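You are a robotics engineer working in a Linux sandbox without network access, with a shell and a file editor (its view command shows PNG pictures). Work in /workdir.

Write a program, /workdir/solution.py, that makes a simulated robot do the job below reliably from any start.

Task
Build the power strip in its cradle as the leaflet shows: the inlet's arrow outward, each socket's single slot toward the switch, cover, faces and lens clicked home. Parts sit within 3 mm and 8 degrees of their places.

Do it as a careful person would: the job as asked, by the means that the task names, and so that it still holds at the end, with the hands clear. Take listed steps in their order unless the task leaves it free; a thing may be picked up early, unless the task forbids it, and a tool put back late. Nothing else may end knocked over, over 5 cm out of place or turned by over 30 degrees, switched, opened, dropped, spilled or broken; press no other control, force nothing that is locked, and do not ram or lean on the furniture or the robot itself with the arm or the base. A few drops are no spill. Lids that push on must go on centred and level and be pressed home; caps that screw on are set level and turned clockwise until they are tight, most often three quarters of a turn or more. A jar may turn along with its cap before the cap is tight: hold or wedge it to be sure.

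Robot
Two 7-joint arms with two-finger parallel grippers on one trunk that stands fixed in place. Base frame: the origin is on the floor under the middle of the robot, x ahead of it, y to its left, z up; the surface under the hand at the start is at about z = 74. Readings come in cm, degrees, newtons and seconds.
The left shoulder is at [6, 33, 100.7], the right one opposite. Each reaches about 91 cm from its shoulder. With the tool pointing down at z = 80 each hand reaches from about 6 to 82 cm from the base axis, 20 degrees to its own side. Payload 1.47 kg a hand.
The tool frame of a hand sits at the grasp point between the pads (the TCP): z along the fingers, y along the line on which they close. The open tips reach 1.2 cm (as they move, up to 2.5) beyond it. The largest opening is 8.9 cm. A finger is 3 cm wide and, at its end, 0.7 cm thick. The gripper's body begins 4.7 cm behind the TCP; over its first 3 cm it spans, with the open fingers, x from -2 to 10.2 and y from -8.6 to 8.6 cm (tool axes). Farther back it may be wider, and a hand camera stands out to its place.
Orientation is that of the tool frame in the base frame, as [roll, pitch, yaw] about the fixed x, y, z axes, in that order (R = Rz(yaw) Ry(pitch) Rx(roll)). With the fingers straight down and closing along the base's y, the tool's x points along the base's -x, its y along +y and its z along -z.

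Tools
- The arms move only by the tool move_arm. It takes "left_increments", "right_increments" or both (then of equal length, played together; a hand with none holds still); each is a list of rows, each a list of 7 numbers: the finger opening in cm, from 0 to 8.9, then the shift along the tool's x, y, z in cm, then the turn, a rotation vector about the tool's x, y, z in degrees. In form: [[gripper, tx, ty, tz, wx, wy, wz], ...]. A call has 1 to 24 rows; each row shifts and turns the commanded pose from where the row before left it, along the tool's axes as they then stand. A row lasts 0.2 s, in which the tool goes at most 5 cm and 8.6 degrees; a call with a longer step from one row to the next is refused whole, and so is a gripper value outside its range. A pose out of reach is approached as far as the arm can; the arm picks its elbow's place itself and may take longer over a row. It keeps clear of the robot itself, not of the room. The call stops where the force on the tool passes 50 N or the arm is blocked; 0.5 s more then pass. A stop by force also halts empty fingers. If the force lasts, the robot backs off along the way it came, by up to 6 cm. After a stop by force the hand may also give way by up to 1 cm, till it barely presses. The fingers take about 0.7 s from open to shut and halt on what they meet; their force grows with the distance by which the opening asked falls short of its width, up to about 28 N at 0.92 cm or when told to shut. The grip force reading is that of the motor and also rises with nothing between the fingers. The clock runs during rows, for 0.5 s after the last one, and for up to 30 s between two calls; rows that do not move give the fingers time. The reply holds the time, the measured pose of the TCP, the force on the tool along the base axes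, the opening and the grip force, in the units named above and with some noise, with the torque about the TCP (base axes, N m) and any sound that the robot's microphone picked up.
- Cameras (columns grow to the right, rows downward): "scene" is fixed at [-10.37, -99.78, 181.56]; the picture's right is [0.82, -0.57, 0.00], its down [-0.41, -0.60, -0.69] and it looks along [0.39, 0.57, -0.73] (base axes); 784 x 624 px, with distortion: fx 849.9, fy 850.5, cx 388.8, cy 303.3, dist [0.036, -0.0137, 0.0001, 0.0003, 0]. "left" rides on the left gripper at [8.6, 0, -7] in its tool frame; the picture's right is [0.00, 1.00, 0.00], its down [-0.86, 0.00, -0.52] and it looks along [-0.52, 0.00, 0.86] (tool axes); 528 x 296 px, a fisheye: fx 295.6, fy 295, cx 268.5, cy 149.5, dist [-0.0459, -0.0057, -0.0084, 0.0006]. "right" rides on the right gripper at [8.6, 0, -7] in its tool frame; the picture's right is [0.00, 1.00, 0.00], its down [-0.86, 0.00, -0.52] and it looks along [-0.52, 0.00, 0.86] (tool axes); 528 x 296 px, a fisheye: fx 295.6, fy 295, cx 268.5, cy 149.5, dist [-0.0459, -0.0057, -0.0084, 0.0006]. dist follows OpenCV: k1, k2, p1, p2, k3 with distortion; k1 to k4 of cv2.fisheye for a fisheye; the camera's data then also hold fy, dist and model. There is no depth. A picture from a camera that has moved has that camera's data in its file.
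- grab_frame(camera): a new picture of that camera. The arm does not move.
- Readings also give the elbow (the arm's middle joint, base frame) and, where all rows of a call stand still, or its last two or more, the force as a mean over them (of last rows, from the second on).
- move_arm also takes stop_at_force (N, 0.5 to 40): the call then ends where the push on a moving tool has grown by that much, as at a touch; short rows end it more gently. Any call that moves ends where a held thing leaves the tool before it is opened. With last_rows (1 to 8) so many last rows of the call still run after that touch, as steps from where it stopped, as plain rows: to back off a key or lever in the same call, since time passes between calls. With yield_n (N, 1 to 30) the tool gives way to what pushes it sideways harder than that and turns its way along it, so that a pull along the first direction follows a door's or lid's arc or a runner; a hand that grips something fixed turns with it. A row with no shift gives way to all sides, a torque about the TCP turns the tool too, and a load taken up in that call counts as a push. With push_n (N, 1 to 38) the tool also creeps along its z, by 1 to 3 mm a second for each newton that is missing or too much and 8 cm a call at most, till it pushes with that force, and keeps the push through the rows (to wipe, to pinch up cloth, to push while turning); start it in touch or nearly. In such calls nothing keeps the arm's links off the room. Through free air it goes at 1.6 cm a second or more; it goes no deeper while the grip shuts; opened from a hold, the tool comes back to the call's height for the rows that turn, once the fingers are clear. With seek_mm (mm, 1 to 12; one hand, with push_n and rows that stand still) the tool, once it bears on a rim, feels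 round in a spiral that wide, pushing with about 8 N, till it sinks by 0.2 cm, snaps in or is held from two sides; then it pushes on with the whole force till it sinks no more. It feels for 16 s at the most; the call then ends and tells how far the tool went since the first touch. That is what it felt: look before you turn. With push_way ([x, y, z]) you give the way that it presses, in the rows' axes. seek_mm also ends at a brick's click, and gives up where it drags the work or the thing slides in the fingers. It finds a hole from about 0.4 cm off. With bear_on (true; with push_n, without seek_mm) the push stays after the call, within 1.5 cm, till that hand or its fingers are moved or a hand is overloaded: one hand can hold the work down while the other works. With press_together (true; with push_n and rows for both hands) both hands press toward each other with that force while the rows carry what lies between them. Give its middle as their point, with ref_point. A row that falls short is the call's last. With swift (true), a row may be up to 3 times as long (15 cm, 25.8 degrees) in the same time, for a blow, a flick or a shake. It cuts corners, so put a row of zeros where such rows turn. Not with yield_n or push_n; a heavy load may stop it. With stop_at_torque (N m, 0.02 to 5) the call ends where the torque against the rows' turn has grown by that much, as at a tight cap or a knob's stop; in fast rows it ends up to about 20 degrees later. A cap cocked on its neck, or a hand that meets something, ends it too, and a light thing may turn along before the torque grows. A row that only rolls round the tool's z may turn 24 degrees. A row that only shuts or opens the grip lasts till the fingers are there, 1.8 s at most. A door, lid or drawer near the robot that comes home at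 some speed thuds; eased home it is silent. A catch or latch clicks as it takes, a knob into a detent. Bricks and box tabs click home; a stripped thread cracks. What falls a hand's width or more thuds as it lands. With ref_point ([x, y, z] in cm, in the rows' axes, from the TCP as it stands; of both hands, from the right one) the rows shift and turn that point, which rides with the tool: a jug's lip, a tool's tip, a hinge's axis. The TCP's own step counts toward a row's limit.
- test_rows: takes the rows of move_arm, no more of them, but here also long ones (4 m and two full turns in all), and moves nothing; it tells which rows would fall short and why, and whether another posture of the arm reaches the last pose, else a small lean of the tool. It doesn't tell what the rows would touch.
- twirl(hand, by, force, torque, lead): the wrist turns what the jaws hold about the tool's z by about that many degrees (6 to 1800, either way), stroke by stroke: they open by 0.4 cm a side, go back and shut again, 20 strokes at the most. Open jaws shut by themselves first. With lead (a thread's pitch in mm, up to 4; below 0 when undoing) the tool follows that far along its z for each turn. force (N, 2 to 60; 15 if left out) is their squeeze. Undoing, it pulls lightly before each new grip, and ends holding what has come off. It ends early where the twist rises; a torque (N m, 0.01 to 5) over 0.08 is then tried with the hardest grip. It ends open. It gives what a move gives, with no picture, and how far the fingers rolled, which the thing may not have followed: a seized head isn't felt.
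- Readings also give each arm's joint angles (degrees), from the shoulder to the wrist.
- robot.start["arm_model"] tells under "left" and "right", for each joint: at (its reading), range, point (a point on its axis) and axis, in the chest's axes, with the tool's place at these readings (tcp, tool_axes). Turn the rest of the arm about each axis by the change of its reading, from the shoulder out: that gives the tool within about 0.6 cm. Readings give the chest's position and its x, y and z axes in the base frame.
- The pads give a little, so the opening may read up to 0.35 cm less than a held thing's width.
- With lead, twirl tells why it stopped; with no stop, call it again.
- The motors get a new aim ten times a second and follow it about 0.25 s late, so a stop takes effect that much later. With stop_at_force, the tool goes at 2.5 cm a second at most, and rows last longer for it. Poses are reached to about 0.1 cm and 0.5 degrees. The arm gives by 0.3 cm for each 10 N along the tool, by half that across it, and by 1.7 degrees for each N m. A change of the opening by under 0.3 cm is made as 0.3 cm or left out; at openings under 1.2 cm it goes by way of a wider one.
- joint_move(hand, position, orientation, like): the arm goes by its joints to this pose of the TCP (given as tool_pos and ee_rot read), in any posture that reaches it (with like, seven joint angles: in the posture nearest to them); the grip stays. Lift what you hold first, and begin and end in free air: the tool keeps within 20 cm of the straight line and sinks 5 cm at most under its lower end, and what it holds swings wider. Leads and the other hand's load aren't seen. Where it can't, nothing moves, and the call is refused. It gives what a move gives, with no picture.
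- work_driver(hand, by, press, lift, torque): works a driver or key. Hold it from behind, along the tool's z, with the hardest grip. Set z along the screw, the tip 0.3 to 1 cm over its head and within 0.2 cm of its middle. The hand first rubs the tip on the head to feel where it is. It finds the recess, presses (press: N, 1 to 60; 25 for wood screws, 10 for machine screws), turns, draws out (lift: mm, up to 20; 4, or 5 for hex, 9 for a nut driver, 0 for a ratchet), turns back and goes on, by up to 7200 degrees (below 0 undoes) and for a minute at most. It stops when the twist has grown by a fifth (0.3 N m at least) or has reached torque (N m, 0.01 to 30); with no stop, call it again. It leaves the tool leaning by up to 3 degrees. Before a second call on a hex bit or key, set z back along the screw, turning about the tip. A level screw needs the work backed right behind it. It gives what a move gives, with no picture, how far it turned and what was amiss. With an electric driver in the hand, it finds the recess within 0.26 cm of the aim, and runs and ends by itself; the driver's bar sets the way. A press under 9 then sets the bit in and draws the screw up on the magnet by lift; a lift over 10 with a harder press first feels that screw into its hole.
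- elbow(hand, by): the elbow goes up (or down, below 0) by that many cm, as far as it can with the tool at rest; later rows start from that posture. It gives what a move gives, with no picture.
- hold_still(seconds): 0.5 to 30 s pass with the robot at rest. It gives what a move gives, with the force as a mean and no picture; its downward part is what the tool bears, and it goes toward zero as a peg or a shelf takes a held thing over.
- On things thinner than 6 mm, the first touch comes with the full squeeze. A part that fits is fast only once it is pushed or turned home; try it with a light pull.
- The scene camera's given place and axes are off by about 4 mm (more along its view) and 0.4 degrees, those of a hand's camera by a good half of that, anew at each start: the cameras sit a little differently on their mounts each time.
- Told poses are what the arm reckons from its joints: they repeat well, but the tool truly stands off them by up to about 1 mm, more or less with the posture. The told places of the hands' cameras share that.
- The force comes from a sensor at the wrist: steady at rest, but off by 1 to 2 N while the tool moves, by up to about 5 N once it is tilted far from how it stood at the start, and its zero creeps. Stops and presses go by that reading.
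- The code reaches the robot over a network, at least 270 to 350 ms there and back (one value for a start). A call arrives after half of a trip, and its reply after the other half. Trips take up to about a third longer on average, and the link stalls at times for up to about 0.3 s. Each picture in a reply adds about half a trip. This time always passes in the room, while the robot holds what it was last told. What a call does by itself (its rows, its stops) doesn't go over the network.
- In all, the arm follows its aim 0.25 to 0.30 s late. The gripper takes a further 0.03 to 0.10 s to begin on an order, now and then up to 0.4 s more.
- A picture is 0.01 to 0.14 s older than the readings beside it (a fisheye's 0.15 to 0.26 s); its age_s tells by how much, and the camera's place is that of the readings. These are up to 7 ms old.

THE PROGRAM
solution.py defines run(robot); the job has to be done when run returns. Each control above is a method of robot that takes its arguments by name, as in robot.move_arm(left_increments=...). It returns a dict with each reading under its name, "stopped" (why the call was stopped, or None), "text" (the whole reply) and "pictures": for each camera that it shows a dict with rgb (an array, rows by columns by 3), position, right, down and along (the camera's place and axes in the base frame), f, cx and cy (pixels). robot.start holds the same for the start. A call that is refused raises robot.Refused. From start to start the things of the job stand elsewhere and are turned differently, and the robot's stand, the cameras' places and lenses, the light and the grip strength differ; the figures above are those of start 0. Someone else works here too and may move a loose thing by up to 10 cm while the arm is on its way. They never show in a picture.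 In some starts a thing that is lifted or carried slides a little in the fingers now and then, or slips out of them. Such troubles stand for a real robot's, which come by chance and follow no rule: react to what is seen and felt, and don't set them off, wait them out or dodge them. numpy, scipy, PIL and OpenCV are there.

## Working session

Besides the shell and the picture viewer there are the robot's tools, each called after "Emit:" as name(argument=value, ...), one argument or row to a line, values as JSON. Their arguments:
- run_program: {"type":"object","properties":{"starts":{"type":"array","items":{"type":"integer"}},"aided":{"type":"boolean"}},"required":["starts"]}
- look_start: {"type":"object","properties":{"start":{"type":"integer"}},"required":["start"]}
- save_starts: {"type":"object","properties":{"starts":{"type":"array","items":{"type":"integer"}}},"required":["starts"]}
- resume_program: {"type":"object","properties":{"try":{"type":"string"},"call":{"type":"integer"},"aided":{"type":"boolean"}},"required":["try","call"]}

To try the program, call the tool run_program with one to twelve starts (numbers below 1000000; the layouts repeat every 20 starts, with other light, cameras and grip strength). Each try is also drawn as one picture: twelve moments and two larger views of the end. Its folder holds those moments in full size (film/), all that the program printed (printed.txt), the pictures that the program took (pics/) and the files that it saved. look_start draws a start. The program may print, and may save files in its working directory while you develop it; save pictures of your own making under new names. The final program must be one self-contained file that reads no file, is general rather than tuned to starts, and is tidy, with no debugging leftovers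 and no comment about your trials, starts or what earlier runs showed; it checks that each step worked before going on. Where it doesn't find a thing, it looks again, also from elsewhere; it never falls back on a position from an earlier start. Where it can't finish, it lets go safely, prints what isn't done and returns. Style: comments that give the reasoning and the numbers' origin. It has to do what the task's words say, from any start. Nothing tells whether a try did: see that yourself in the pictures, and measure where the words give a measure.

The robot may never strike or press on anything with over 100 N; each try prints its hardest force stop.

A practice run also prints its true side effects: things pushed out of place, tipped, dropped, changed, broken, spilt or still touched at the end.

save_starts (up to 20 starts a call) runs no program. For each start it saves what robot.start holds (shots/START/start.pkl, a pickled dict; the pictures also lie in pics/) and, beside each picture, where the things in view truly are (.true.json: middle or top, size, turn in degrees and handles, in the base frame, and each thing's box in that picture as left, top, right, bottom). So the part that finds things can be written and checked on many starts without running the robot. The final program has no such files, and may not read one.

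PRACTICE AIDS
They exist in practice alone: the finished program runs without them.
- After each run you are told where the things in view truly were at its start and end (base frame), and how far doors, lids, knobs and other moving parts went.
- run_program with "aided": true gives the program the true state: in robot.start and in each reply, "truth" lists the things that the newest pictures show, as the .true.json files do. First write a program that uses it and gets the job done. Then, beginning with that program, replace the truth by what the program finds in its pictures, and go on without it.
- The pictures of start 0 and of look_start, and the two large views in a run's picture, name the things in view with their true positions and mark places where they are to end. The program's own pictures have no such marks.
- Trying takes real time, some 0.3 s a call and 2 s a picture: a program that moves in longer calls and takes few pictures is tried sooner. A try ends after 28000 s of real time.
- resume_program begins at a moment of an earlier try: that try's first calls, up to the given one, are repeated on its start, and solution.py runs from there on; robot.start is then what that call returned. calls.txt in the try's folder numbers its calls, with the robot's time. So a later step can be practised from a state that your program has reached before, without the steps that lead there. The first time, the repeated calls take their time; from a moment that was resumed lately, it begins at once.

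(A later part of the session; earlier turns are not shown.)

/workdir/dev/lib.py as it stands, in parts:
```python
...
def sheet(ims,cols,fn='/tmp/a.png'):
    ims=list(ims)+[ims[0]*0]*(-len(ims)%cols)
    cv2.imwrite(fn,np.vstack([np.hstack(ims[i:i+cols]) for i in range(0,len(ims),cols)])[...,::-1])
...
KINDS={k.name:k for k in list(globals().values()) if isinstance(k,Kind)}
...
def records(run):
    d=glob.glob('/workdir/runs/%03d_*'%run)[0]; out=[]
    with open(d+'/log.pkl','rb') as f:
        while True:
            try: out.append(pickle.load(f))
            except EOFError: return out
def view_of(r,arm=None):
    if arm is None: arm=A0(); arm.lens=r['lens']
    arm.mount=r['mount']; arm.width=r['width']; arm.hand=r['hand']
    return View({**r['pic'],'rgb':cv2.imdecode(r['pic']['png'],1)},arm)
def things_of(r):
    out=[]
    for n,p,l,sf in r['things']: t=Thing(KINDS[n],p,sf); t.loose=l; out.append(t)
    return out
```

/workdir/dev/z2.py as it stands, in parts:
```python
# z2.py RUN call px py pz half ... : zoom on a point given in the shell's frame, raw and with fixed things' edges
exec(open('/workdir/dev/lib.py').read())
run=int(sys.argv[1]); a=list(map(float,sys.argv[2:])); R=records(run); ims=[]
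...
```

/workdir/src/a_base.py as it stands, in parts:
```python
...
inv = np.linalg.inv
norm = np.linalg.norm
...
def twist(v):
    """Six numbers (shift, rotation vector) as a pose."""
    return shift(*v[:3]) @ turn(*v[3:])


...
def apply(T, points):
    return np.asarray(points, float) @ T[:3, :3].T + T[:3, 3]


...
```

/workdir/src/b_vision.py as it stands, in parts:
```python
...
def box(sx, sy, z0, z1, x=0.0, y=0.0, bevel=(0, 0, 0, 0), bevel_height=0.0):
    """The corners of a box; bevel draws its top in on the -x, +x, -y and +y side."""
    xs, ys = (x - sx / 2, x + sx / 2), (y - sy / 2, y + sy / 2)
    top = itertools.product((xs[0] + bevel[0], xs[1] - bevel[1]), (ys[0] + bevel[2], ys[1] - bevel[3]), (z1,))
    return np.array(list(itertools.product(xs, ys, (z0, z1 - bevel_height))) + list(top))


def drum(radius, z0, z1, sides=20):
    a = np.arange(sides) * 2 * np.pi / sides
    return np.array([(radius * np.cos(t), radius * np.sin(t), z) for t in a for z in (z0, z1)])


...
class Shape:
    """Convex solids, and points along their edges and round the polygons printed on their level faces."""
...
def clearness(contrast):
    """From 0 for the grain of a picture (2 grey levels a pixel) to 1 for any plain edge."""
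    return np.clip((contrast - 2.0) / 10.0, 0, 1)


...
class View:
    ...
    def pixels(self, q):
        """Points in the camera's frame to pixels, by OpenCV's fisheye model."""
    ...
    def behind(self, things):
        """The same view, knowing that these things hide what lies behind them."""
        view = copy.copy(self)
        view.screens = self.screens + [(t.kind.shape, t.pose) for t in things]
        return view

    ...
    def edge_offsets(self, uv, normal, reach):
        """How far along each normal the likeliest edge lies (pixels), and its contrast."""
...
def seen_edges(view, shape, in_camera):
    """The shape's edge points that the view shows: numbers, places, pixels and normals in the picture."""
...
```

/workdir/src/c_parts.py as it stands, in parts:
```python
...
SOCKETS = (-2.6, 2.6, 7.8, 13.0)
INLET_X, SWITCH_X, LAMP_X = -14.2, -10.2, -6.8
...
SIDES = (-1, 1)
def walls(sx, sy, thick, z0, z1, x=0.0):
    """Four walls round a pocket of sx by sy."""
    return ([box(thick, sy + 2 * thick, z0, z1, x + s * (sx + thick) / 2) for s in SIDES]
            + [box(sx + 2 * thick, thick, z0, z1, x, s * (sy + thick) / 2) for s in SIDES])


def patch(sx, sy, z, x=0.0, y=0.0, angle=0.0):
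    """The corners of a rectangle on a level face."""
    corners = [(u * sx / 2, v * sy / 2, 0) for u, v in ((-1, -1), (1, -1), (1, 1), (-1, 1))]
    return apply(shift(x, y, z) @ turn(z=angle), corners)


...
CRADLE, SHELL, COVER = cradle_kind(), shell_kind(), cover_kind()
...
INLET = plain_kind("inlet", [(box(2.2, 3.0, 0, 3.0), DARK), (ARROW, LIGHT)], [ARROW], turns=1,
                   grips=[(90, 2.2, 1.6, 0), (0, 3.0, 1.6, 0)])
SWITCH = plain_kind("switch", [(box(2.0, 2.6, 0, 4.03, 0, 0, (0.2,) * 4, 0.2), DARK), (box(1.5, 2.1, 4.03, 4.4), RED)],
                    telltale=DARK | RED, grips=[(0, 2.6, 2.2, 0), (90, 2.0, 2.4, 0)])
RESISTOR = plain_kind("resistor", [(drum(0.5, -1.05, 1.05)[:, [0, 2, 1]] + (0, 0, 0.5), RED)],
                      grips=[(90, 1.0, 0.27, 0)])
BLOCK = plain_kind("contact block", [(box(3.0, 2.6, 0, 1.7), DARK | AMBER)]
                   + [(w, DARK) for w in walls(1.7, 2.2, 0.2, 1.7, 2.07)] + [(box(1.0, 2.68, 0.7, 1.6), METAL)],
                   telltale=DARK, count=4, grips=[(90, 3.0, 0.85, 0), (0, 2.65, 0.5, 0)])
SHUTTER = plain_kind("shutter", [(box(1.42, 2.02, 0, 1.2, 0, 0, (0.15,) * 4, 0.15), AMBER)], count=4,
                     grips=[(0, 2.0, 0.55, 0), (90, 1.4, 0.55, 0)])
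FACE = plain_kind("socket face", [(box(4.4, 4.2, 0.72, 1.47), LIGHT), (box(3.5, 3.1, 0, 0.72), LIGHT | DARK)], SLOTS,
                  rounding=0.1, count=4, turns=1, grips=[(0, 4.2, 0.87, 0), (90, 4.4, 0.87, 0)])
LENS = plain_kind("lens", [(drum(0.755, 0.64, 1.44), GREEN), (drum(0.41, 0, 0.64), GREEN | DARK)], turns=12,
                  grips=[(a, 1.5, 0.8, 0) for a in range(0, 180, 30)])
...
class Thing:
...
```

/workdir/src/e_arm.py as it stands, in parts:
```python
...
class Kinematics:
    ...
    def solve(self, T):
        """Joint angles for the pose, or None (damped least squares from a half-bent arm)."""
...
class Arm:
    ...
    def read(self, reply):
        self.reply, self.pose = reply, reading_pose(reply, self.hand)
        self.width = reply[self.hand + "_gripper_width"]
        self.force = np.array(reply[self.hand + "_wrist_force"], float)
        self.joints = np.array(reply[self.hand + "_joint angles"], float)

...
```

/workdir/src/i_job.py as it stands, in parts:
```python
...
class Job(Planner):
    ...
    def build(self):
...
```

View /tmp/a.png

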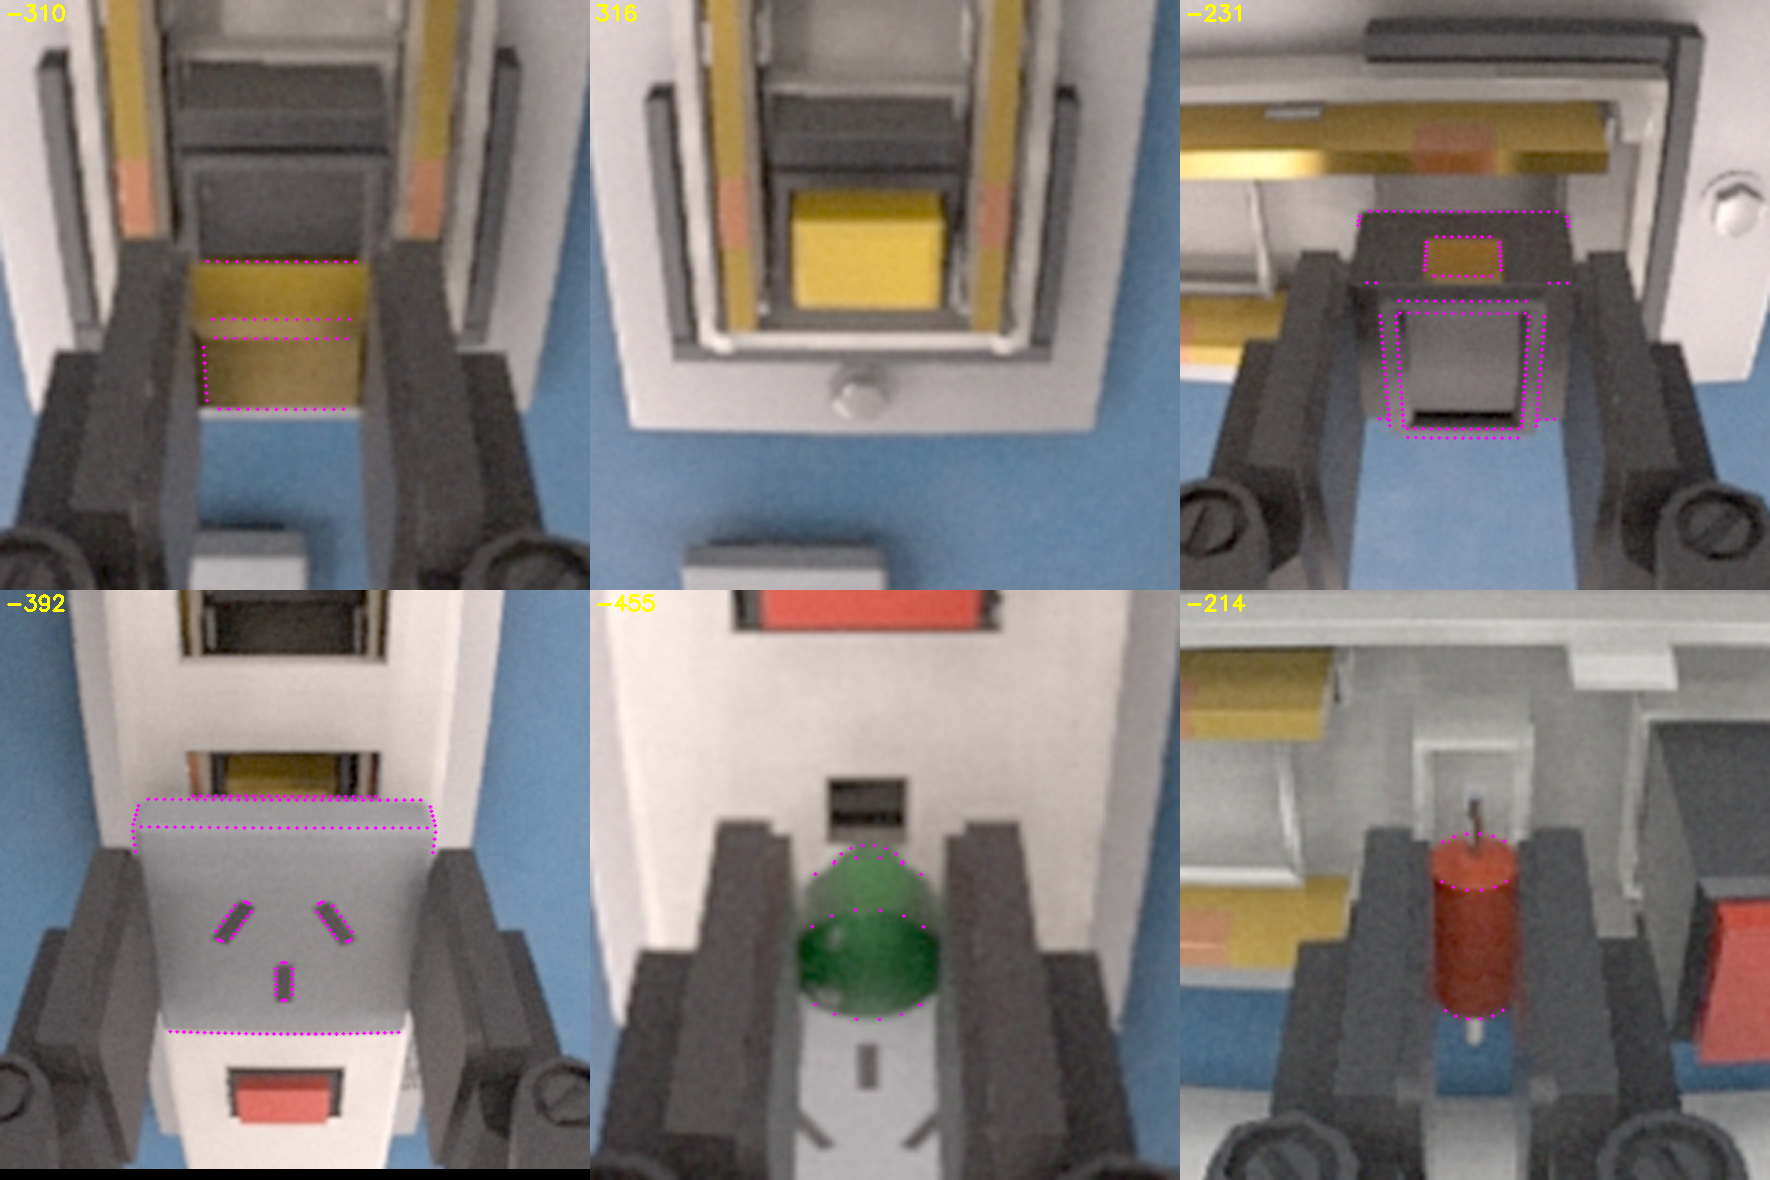

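```bash
cd /workdir && cat > dev/m3.py <<'E'
# model refinement from run records: shared sizes, a pose (x, y, yaw) for each view
exec(open('/workdir/dev/lib.py').read())
def verts(m): return np.vstack(list(m[0])+list(m[1]))
def bary(m,shape):
    Vx=verts(m); W=np.zeros((len(shape.points),len(Vx))); groups=[];o=0
    for s in list(m[0])+list(m[1]): groups.append(np.arange(o,o+len(s))); o+=len(s)
    for e in np.unique(shape.edge_number):
        ii=np.flatnonzero(shape.edge_number==e); p=shape.points[ii]; t=shape.tangents[ii[0]]; best=None
        for g in groups:
            d=Vx[g]-p[0]; s=d@t; on=norm(d-s[:,None]*t,axis=1)<1e-6
            if on.sum()>=2 and s[on].min()<=1e-9 and s[on].max()>=(p[-1]-p[0])@t-1e-9:
                a=g[on][s[on].argmin()]; b=g[on][s[on].argmax()]; L=norm(Vx[b]-Vx[a])
                if L>1e-9 and (best is None or L<best[0]): best=(L,a,b)
        L,a,b=best; u=(p-Vx[a])@t/L; W[ii,a]=1-u; W[ii,b]=u
    return W
def gather(runs,kind,tags=('close','bottom','load')):
    out=[]
    for run in runs:
        for r in records(run):
            if r['tag'] not in tags: continue
            v=view_of(r)
            if r['tag']=='load':
                if r['load'][0]==kind.name: out.append([v,v.tool@r['load'][1],r])
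            elif r['tag']=='strip':
                ts=[t for t in things_of(r) if not t.loose]
                if r['load']: v=v.behind([Thing(KINDS[r['load'][0]],v.tool@r['load'][1])])
                out+=[[v.behind(u for u in ts if u is not t),t.pose,r] for t in ts if t.kind is kind]
            elif r['things'][0][0]==kind.name: out.append([v,r['things'][0][1],r])
    return out
def refit(obs,build,p,fixed=(),reaches=(3,2.5,2,1.5,1.5,1.5),step=.08,plain=(),show=0,dof=(0,1,5)):
    free=[n for n in p if n not in fixed]; nf=len(free); nd=len(dof); N=nf+nd*len(obs)
    for reach in reaches:
        m=build(p); sh=Shape(m[0],m[1],step=step,plain=plain,rounding=p.get('r',0)); W=bary(m,sh); V0=verts(m)
        dP={n:W@(verts(build({**p,n:p[n]+1e-3}))-V0) for n in free if n!='r'}
        Js=[];rs=[];ws=[]
        for k,(v,pose,_) in enumerate(obs):
            T=inv(v.pose)@pose; idx,P,uv,nr=seen_edges(v,sh,T)
            if len(idx)==0: continue
            off,con=v.edge_offsets(uv,nr,reach); J=np.zeros((len(idx),N))
            f=lambda T,P:((v.pixels(apply(T,P))-uv)*nr).sum(1)*1e3
            for i,n in enumerate(free): J[:,i]=f(T,P+(dP[n][idx] if n!='r' else (P-sh.points[idx])/p['r']*1e-3))
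            for j,i in enumerate(dof): J[:,nf+nd*k+j]=f(T@twist(np.eye(6)[i]*1e-3),P)
            Js.append(J);rs.append(off);ws.append(clearness(con))
        J=np.vstack(Js);r=np.concatenate(rs);w0=np.concatenate(ws); st=np.zeros(N)
        for _ in range(4):
            w=w0/(1+((r-J@st)/(0.35*reach))**2)**2; H=J.T@(J*w[:,None])+np.eye(N)*30; st=np.linalg.solve(H,J.T@(w*r))
        for i,n in enumerate(free): p[n]+=st[i]
        if 'r' in p: p['r']=max(p['r'],.005)
        for k,o in enumerate(obs):
            d=np.zeros(6); d[list(dof)]=st[nf+nd*k:nf+nd*k+nd]; o[1]=o[1]@twist(d)
    sd=np.sqrt(np.diag(inv(H)))
    print(len(obs),'views, support %.2f'%(w0*np.exp(-(r-J@st)**2)).mean(),' '.join('%s=%.3f(%.0f)'%(n,p[n],1e3*sd[i]) for i,n in enumerate(free)))
    ims=[]
    for v,pose,rec in obs[:show]:
        uv=seen_edges(v,sh,inv(v.pose)@pose)[2]; u0=(uv.min(0)+uv.max(0))/2; S=440; s=S/(np.ptp(uv,axis=0).max()*1.3)
        im=cv2.warpAffine(v.rgb,np.float32([[s,0,S/2-s*u0[0]],[0,s,S/2-s*u0[1]]]),(S,S),flags=cv2.INTER_CUBIC); im=(255*(im/255.)**.55).astype(np.uint8)
        for u in uv[::2]: cv2.circle(im,tuple(int(round(b*16)) for b in (u-u0)*s+S/2),14,(255,0,255),-1,cv2.LINE_AA,4)
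        cv2.putText(im,'%d %s'%(rec['call'],rec['tag']),(5,20),0,.7,(255,255,0),2); ims.append(im)
    return ims
E
cat > dev/m4.py <<'E'
exec(open('/workdir/dev/m3.py').read())
runs=[15]; ims=[]
ims+=refit(gather(runs,SHUTTER),lambda p:([box(p['sx'],p['sy'],p['z0'],p['z1'])],[]),dict(sx=1.4,sy=2.0,z0=0.,z1=1.2,r=.1),show=3)
ims+=refit(gather(runs,BLOCK),lambda p:([box(p['sx'],p['sy'],p['z0'],p['z1'])]+walls(p['px'],p['py'],p['t'],p['z1'],p['z2'])+[box(p['tx'],p['ty'],p['t0'],p['t1'])],[]),dict(sx=3.,sy=2.6,z0=0.,z1=1.7,px=1.7,py=2.2,t=.2,z2=2.07,tx=1.,ty=2.68,t0=.7,t1=1.6,r=.03),show=6)
ims+=refit(gather(runs,FACE),lambda p:([box(p['sx'],p['sy'],p['z0'],p['z1']),box(p['ax'],p['ay'],p['b'],p['z0'])],[patch(p['l'],p['w'],p['z1'],p['x1'])]+[patch(p['l'],p['w'],p['z1'],p['x2'],s*p['y2'],-30*s) for s in SIDES]),dict(sx=4.4,sy=4.2,z0=.72,z1=1.47,ax=3.5,ay=3.1,b=0.,l=.88,w=.26,x1=-.79,x2=.5,y2=.75,r=.1),show=3)
ims+=refit(gather(runs,INLET),lambda p:([box(p['sx'],p['sy'],p['z0'],p['z1'])],[np.array([(p['t'],0,p['z1']),(p['b'],-p['w'],p['z1']),(p['b'],p['w'],p['z1'])])]),dict(sx=2.2,sy=3.,z0=0.,z1=3.,t=-.8,b=.66,w=.68,r=.05),show=2)
ims+=refit(gather(runs,SWITCH),lambda p:([box(p['sx'],p['sy'],p['z0'],p['z1']),box(p['ax'],p['ay'],p['z1'],p['z2'])],[]),dict(sx=2.,sy=2.6,z0=0.,z1=4.,ax=1.5,ay=2.1,z2=4.4,r=.05),show=2)
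sheet(ims,4)
E
python3 dev/m4.py
```

```text
12 views, support 0.92 sx=1.393(35) sy=2.013(13) z0=0.058(58) z1=1.025(63) r=0.005(65)
15 views, support 0.61 sx=2.995(11) sy=2.593(15) z0=0.076(38) z1=1.756(32) px=1.678(7) py=2.218(10) t=0.197(3) z2=2.097(30) tx=1.006(8) ty=2.681(26) t0=0.798(41) t1=1.656(38) r=0.005(24)
12 views, support 0.88 sx=4.548(14) sy=4.193(11) z0=0.843(27) z1=1.689(25) ax=3.396(183) ay=3.100(183) b=0.155(183) l=0.873(9) w=0.256(4) x1=-0.787(8) x2=0.491(6) y2=0.736(4) r=0.390(17)
3 views, support 0.86 sx=2.253(16) sy=3.070(31) z0=-0.006(84) z1=3.027(61) t=-0.748(30) b=0.652(9) w=0.650(15) r=0.201(36)
3 views, support 0.90 sx=2.008(72) sy=2.593(27) z0=0.054(79) z1=3.813(72) ax=1.519(14) ay=2.127(15) z2=4.364(50) r=0.005(121)
```

View /tmp/a.png

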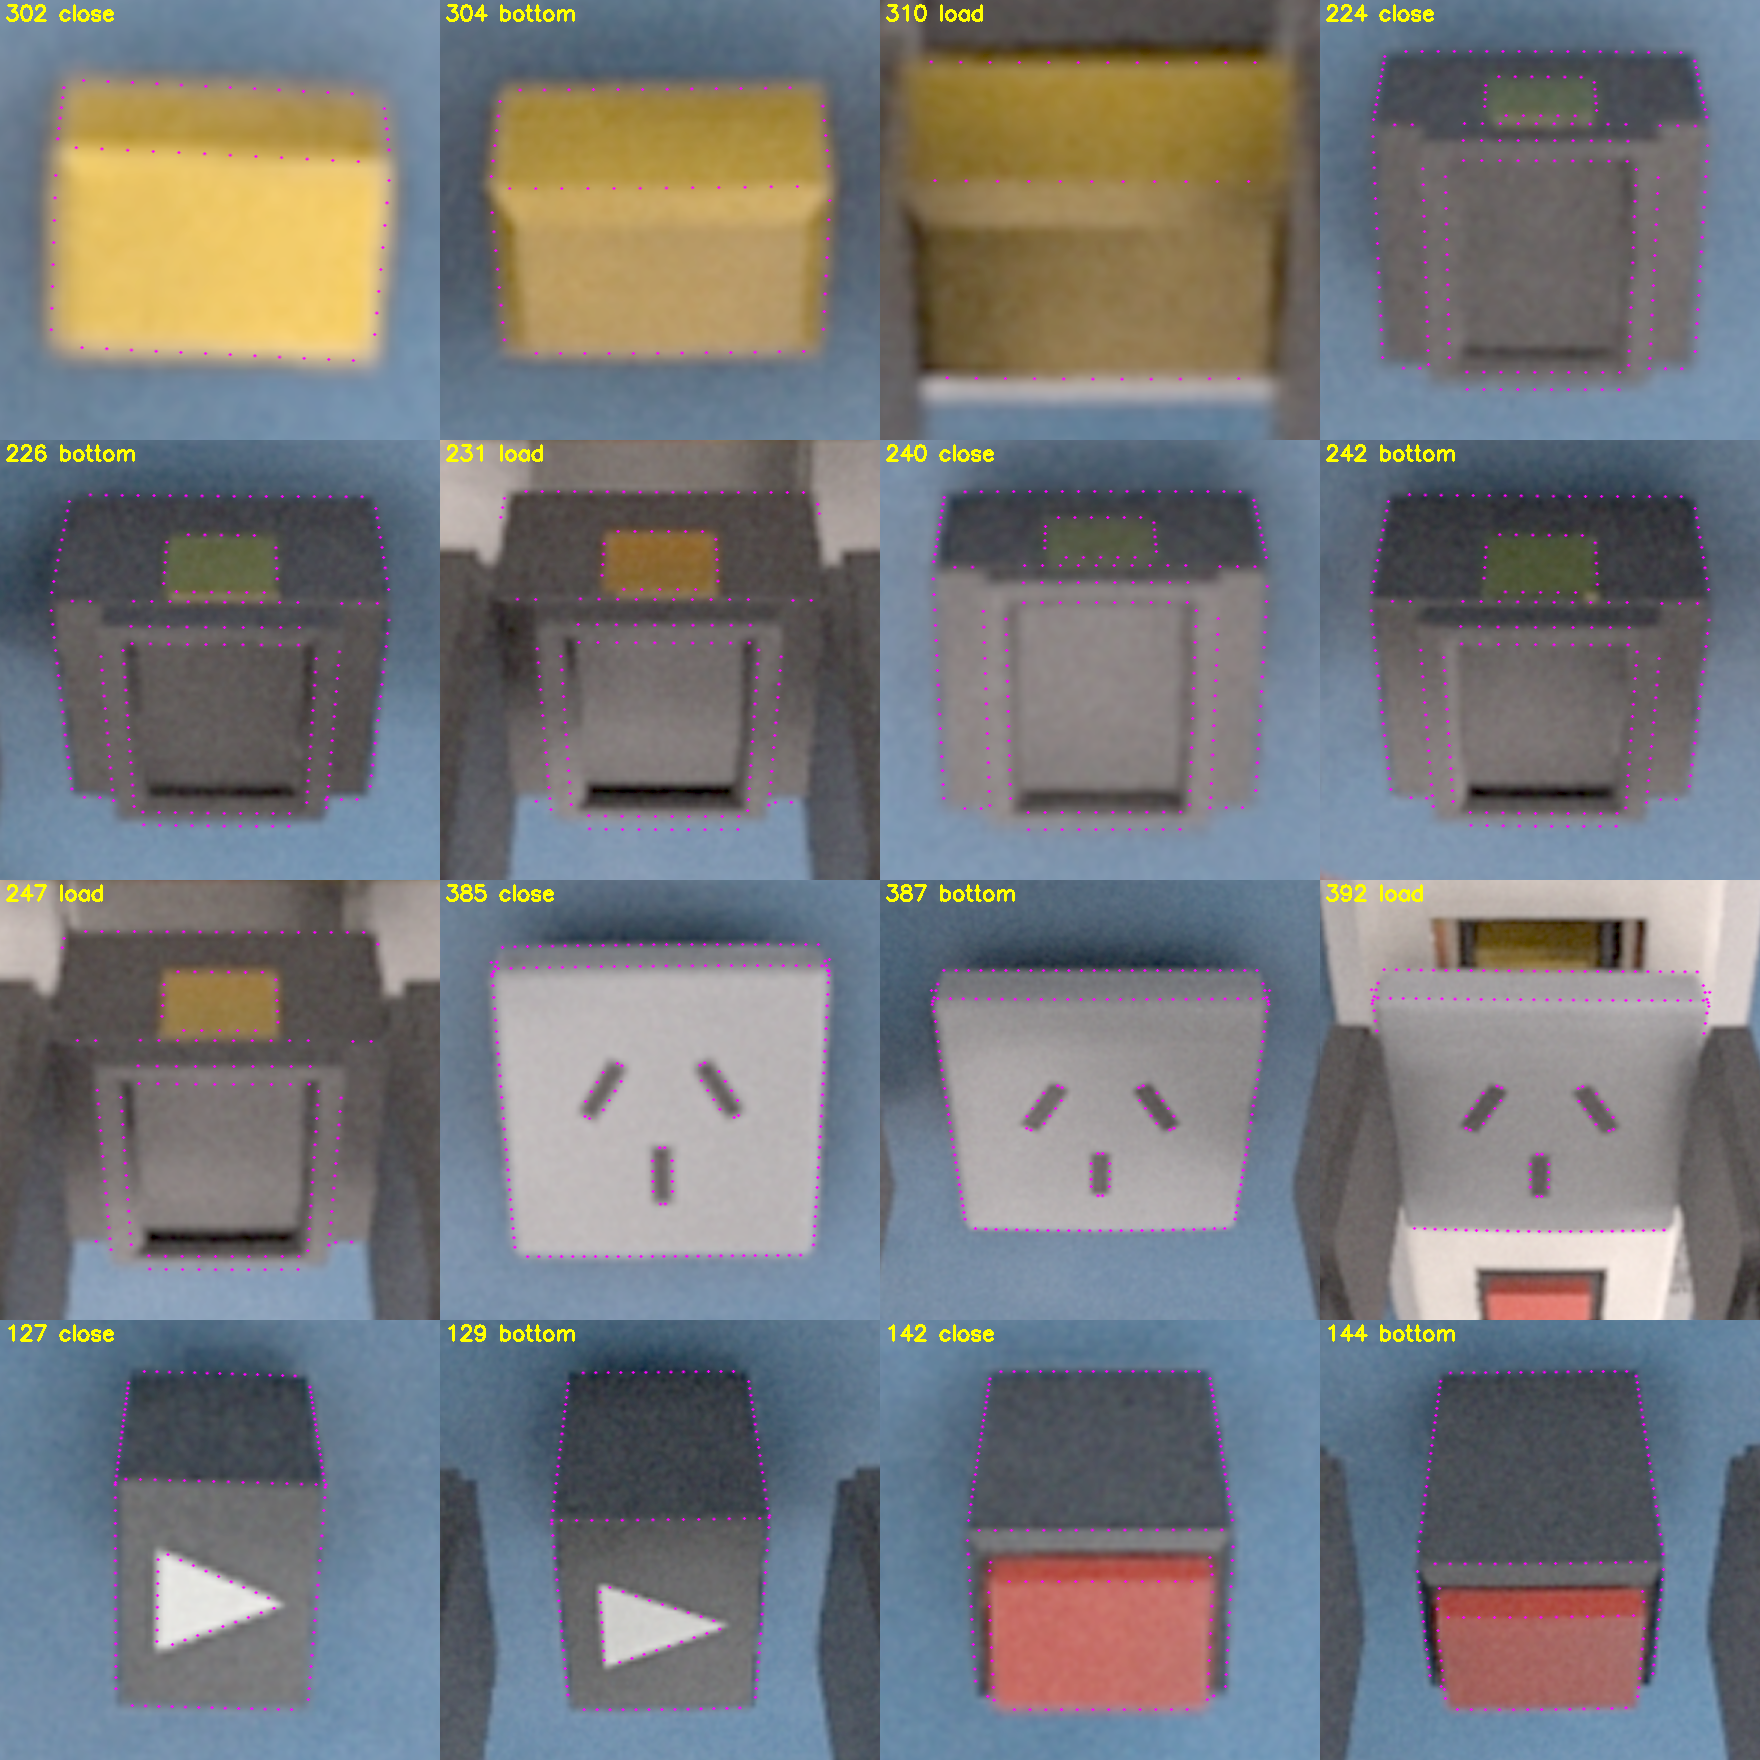

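```bash
cd /workdir && cat > dev/m4.py <<'E'
exec(open('/workdir/dev/m3.py').read())
runs=[14,15]; ims=[]
def cbox(sx,sy,z0,z1,b,h,c=0,g=0):
    rows=[(sx-2*b,sy-2*b,z1),(sx,sy,z1-h)]+([(sx,sy,z0+g),(sx-2*c,sy-2*c,z0)] if g else [(sx,sy,z0)])
    return np.vstack([patch(*r) for r in rows])
def pocket(px,py,ox,oy,z0,z1,c):
    return [box((ox-px)/2,oy,z0,z1,s*(ox+px)/4,0,(c*(s>0),c*(s<0),0,0),c) for s in SIDES]+[box(ox,(oy-py)/2,z0,z1,0,s*(oy+py)/4,(0,0,c*(s>0),c*(s<0)),c) for s in SIDES]
ims+=refit(gather(runs,SHUTTER),lambda p:([box(p['sx'],p['sy'],p['z0'],p['z1'],0,0,(p['b'],)*4,p['h'])],[]),dict(sx=1.4,sy=2.0,z0=0.,z1=1.2,b=.2,h=.2),fixed=('z1',),show=4)
ims+=refit(gather(runs,BLOCK),lambda p:([box(p['sx'],p['sy'],p['z0'],p['z1'])]+pocket(p['px'],p['py'],p['ox'],p['oy'],p['z1'],p['z2'],p['c'])+[box(p['tx'],p['ty'],p['t0'],p['t1'])],[]),dict(sx=3.,sy=2.6,z0=0.,z1=1.7,px=1.46,py=2.06,ox=2.0,oy=2.5,c=.1,z2=2.07,tx=1.,ty=2.68,t0=.7,t1=1.6),fixed=('z0',),show=8)
ims+=refit(gather(runs,FACE),lambda p:([box(p['sx'],p['sy'],p['z0'],p['z1']),box(p['ax'],p['ay'],p['b'],p['z0'])],[patch(p['l'],p['w'],p['z1'],p['x1'])]+[patch(p['l'],p['w'],p['z1'],p['x2'],s*p['y2'],-30*s) for s in SIDES]),dict(sx=4.4,sy=4.2,z0=.72,z1=1.5,ax=3.5,ay=3.1,b=0.,l=.88,w=.26,x1=-.79,x2=.5,y2=.75,r=.1),fixed=('ax','ay','b','z1'))
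ims+=refit(gather(runs,INLET),lambda p:([box(p['sx'],p['sy'],p['z0'],p['z1'])],[np.array([(p['t'],0,p['z1']),(p['b'],-p['w'],p['z1']),(p['b'],p['w'],p['z1'])])]),dict(sx=2.2,sy=3.,z0=0.,z1=3.,t=-.8,b=.66,w=.68,r=.05),fixed=('z1','r'))
ims+=refit(gather(runs,RESISTOR),lambda p:([drum(p['a'],-p['l'],p['l'])[:,[0,2,1]]+(0,0,p['z'])],[]),dict(a=.5,l=1.05,z=.5),fixed=('z',),show=2)
ims+=refit(gather(runs,LENS),lambda p:([drum(p['a'],p['z0'],p['z1']),drum(p['b'],0,p['z0'])],[]),dict(a=.755,z0=.64,z1=1.44,b=.41),show=2,dof=(0,1))
sheet(ims,4)
E
python3 dev/m4.py
```

```text
12 views, support 0.82 sx=1.414(6) sy=2.012(5) z0=0.056(9) b=0.152(3) h=0.167(7)
22 views, support 0.62 sx=3.016(4) sy=2.600(8) z1=1.690(8) px=1.461(4) py=2.069(6) ox=2.102(5) oy=2.605(6) c=0.112(2) z2=2.033(6) tx=1.016(6) ty=2.680(21) t0=0.723(18) t1=1.602(18)
12 views, support 0.87 sx=4.615(12) sy=4.254(7) z0=0.649(10) l=0.890(9) w=0.261(4) x1=-0.795(8) x2=0.507(5) y2=0.750(3) r=0.365(17)
5 views, support 0.84 sx=2.228(5) sy=2.951(11) z0=-0.042(17) t=-0.756(25) b=0.647(6) w=0.647(12)
5 views, support 0.92 a=0.495(4) l=1.001(8)
3 views, support 0.77 a=0.764(9) z0=0.494(73) z1=1.301(64) b=0.493(44)
```

View /tmp/a.png

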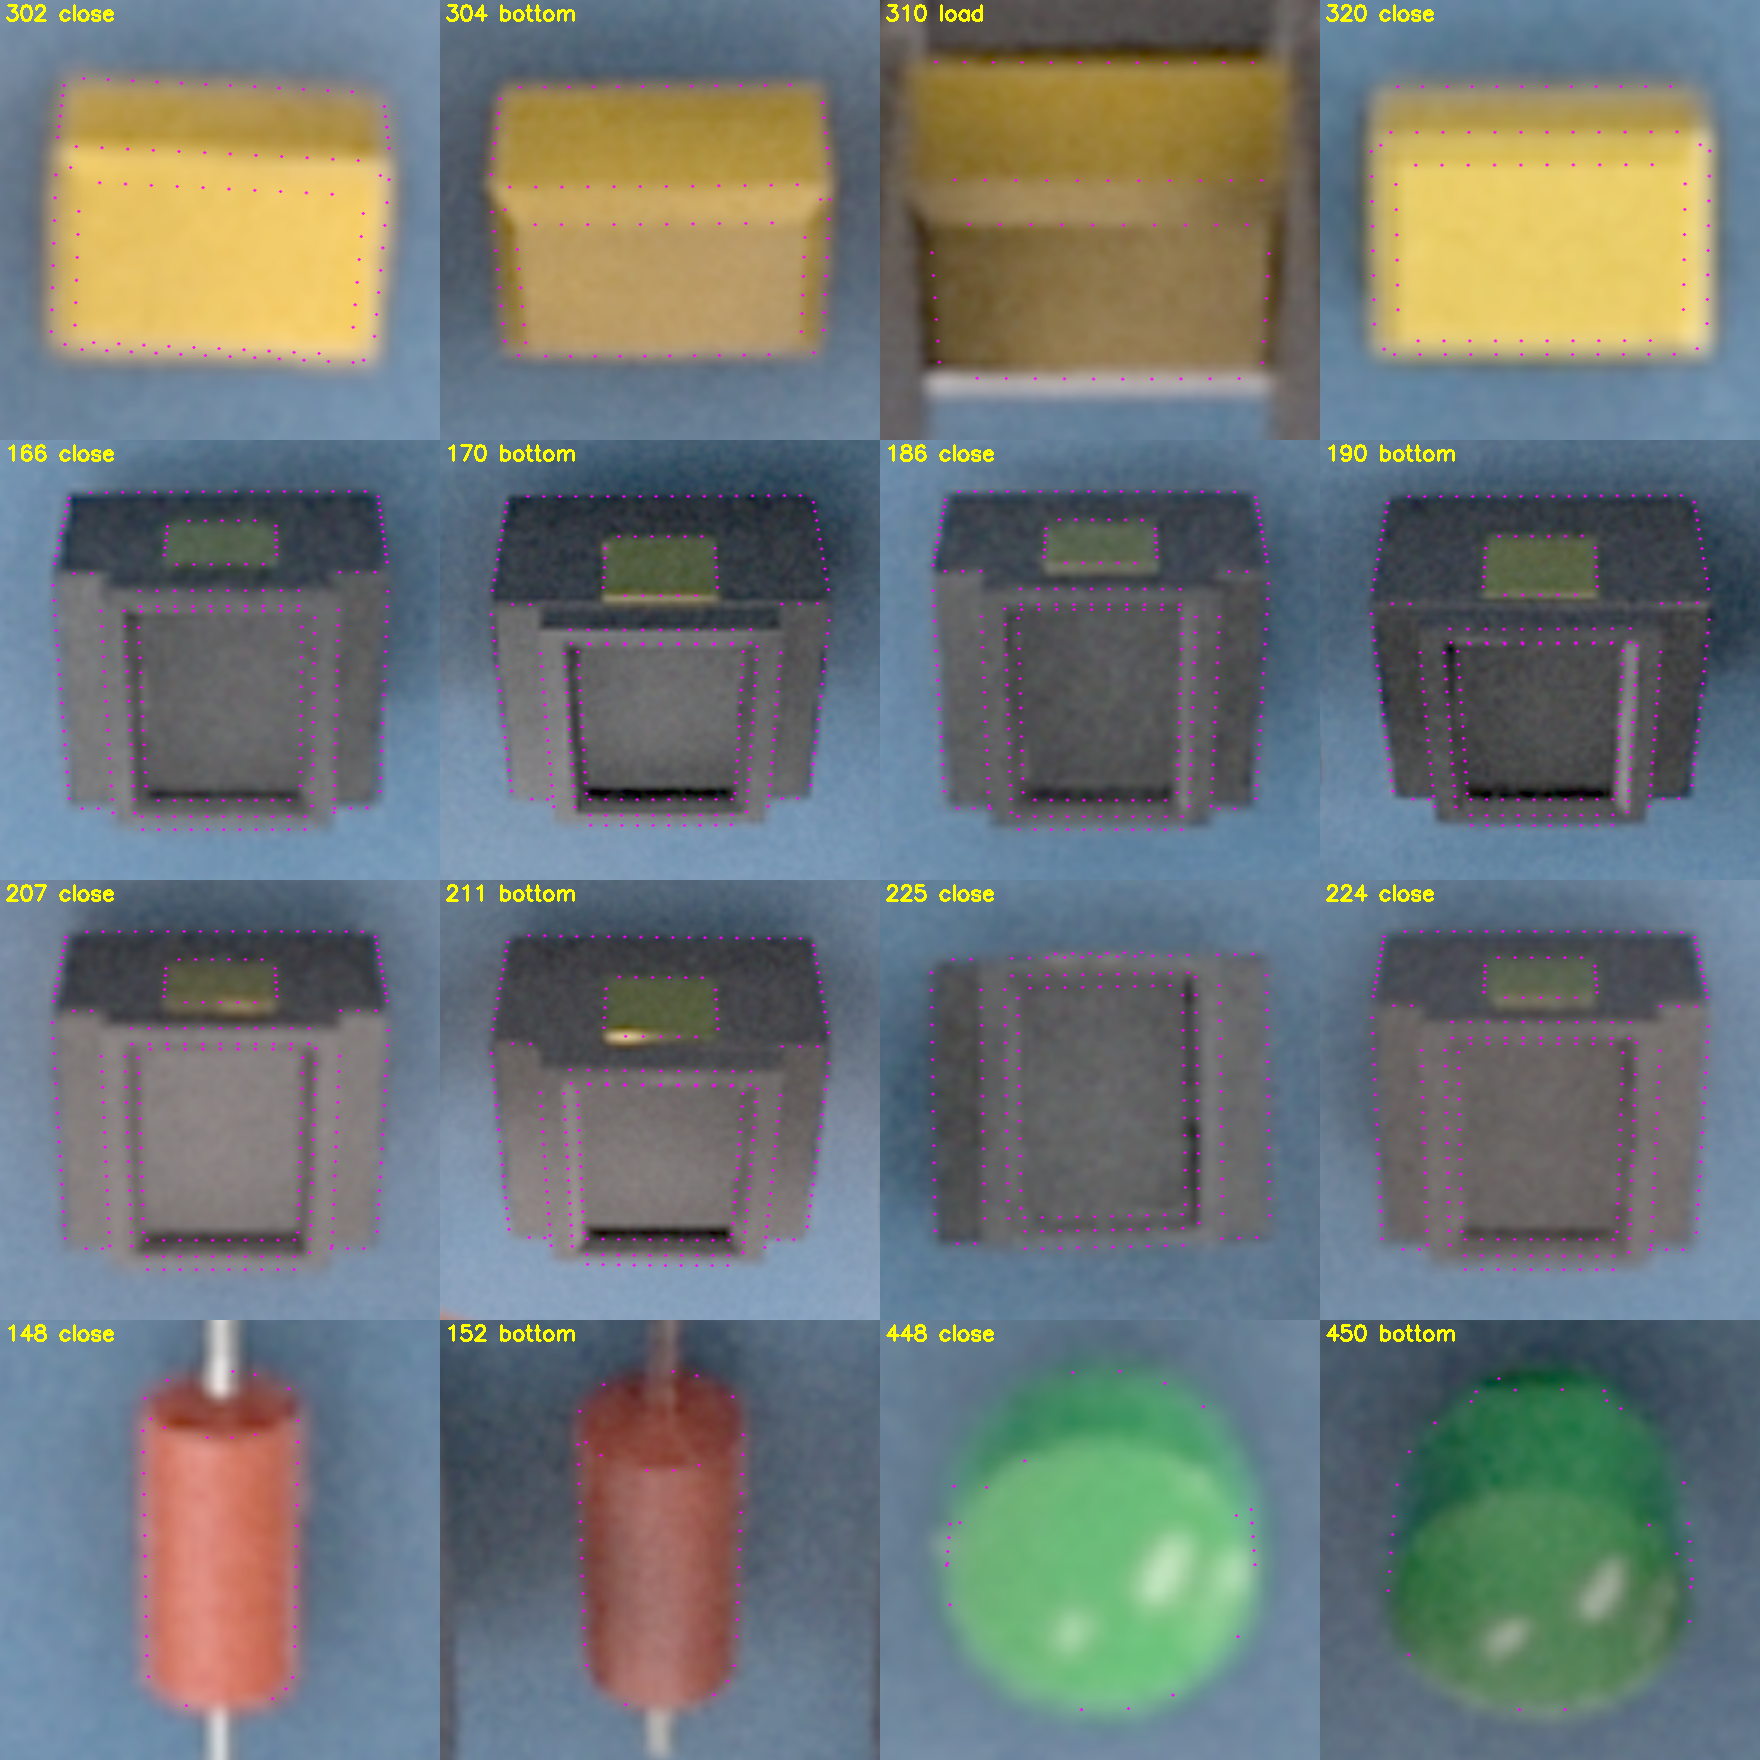

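```bash
cd /workdir && cat > dev/m5.py <<'E'
exec(open('/workdir/dev/m3.py').read())
runs=[14,15]; ims=[]
def shell(p):
    so=[box(31.9,5.5,p['z0']+.05,p['floor'])]+walls(p['ix'],p['iy'],p['t'],p['z0'],p['rim'])
    pk=[(p['ax'],p['ay'],p['az'],p['a']),(p['bx'],p['by'],p['bz'],p['b']),(p['cx'],p['cy'],p['cz'],p['c'])]+[(p['dx'],p['dy'],p['dz'],-2.6+k*p['pitch']) for k in range(4)]
    for sx,sy,top,x in pk: so+=walls(sx,sy,p['w'],.1,top,x)
    for s in SIDES:
        so+=[box(1.22,.24,.2,p['cat'],x,s*p['caty']) for x in (p['c1'],p['c2'])]
        so+=[box(.82,.19,.2,p['g'],x,s*p['ry']+u*.345) for x in (p['g1'],p['g2']) for u in SIDES]
        so+=[box(.21,.56,.2,p['sz'],x,s*p['ry']) for x in (p['s1'],p['s2'])]
        so+=[box(.35,.35,.2,p['cat'],u*15.43,s*2.34) for u in SIDES]
    return so,[]
P=dict(z0=0.,floor=.3,ix=31.4,iy=5.,t=.3,rim=1.,ax=2.23,ay=3.04,az=.8,a=INLET_X,bx=2.03,by=2.63,bz=1.,b=SWITCH_X,cx=1.03,cy=2.23,cz=1.36,c=LAMP_X,dx=3.03,dy=2.63,dz=.7,pitch=5.2,w=.24,cat=1.7,caty=2.38,c1=-8.6,c2=5.4,g=1.,ry=1.9,g1=0.,g2=10.4,sz=1.,s1=-5.15,s2=15.2)
o=gather(runs,SHELL,('close','bottom')); refit(o,shell,dict(P),plain=[0],step=.15)
o=gather(runs,SHELL,('strip',)); refit(o,shell,dict(P),plain=[0],step=.15)
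def cradle(p):
    g=[box(p['gt'],6.8,p['z'],p['gz'],s*p['gx'],0,(.2*(s>0),.2*(s<0),0,0),.2) for s in SIDES]+[box(4.75,p['gt2'],p['z'],p['gz'],s*13.88,u*p['gy'],(0,0,.2*(u>0),.2*(u<0)),.2) for s in SIDES for u in SIDES]
    return [box(p['sx'],p['sy'],p['z0'],p['z'])]+g,[patch(1.17,.77,p['z'],-10.,-4.)]
for tags in (('cal',),('strip',)):
    refit(gather(runs,CRADLE,tags),cradle,dict(sx=38.,sy=9.2,z0=0.,z=.75,gz=1.45,gx=16.35,gy=3.125,gt=.6,gt2=.55,r=.08),step=.2,fixed=('r',))
def cover(p): return [box(p['sx'],p['sy'],p['z0'],p['z1'])],[patch(p['hx'],p['hy'],p['z1'],x) for x in SOCKETS]+[patch(p['l'],p['l'],p['z1'],p['lx']),patch(2.19,2.78,p['z1'],SWITCH_X)]
for tags in (('close','bottom'),('strip',)):
    refit(gather(runs,COVER,tags),cover,dict(sx=32.,sy=5.6,z0=0.,z1=3.04,hx=3.63,hy=3.21,l=.92,lx=LAMP_X,r=.25),step=.2)
refit(gather(runs,FACE),lambda p:([box(p['sx'],p['sy'],p['z0'],p['z1']),box(3.5,3.1,0,p['z0'])],[patch(p['l'],p['w'],p['z1'],p['x1'])]+[patch(p['l'],p['w'],p['z1'],p['x2'],s*p['y2'],-30*s) for s in SIDES]),dict(sx=4.4,sy=4.2,z0=.72,z1=1.5,l=.88,w=.26,x1=-.79,x2=.5,y2=.75,r=.1),fixed=('r',))
E
python3 dev/m5.py
```

```text
4 views, support 0.78 z0=0.000(183) floor=0.300(183) ix=31.066(64) iy=4.990(10) t=0.313(3) rim=1.089(17) ax=2.230(183) ay=3.040(183) az=0.800(183) a=-14.200(183) bx=2.030(183) by=2.630(183) bz=1.000(183) b=-10.200(183) cx=1.040(13) cy=2.265(21) cz=1.330(71) c=-6.819(16) dx=3.008(10) dy=2.666(8) dz=0.678(21) pitch=5.208(8) w=0.237(3) cat=1.686(47) caty=2.337(14) c1=-8.634(23) c2=5.091(81) g=1.096(38) ry=1.887(7) g1=-0.057(34) g2=10.358(66) sz=1.073(49) s1=-5.182(19) s2=15.169(73)
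45 views, support 0.69 z0=0.152(7) floor=0.300(183) ix=31.441(13) iy=4.993(3) t=0.309(1) rim=1.116(5) ax=2.361(12) ay=3.073(16) az=0.827(14) a=-14.258(7) bx=2.086(10) by=2.678(13) bz=1.049(9) b=-10.182(6) cx=1.094(8) cy=2.292(11) cz=1.410(8) c=-6.788(5) dx=3.036(4) dy=2.673(4) dz=0.731(6) pitch=5.206(2) w=0.225(2) cat=1.809(7) caty=2.370(2) c1=-8.603(6) c2=5.401(7) g=1.086(8) ry=1.906(2) g1=0.002(5) g2=10.399(9) sz=1.113(14) s1=-5.153(6) s2=15.177(12)
28 views, support 0.81 sx=38.084(13) sy=9.249(7) z0=0.674(19) z=0.677(10) gz=1.384(10) gx=16.381(5) gy=3.146(3) gt=0.611(4) gt2=0.564(3)
47 views, support 0.82 sx=38.059(20) sy=9.201(6) z0=0.046(18) z=0.745(10) gz=1.491(10) gx=16.353(9) gy=3.129(3) gt=0.584(5) gt2=0.546(3)
2 views, support 0.91 sx=32.345(80) sy=5.640(20) z0=0.000(183) z1=3.095(21) hx=3.534(18) hy=3.177(12) l=0.919(17) lx=-6.733(19) r=0.397(46)
10 views, support 0.84 sx=32.463(103) sy=5.664(30) z0=0.000(183) z1=3.330(15) hx=3.551(12) hy=3.178(9) l=0.909(23) lx=-6.845(21) r=0.592(77)
12 views, support 0.83 sx=4.446(13) sy=4.175(11) z0=0.773(29) z1=1.476(26) l=0.893(11) w=0.262(4) x1=-0.736(9) x2=0.572(6) y2=0.752(5)
```

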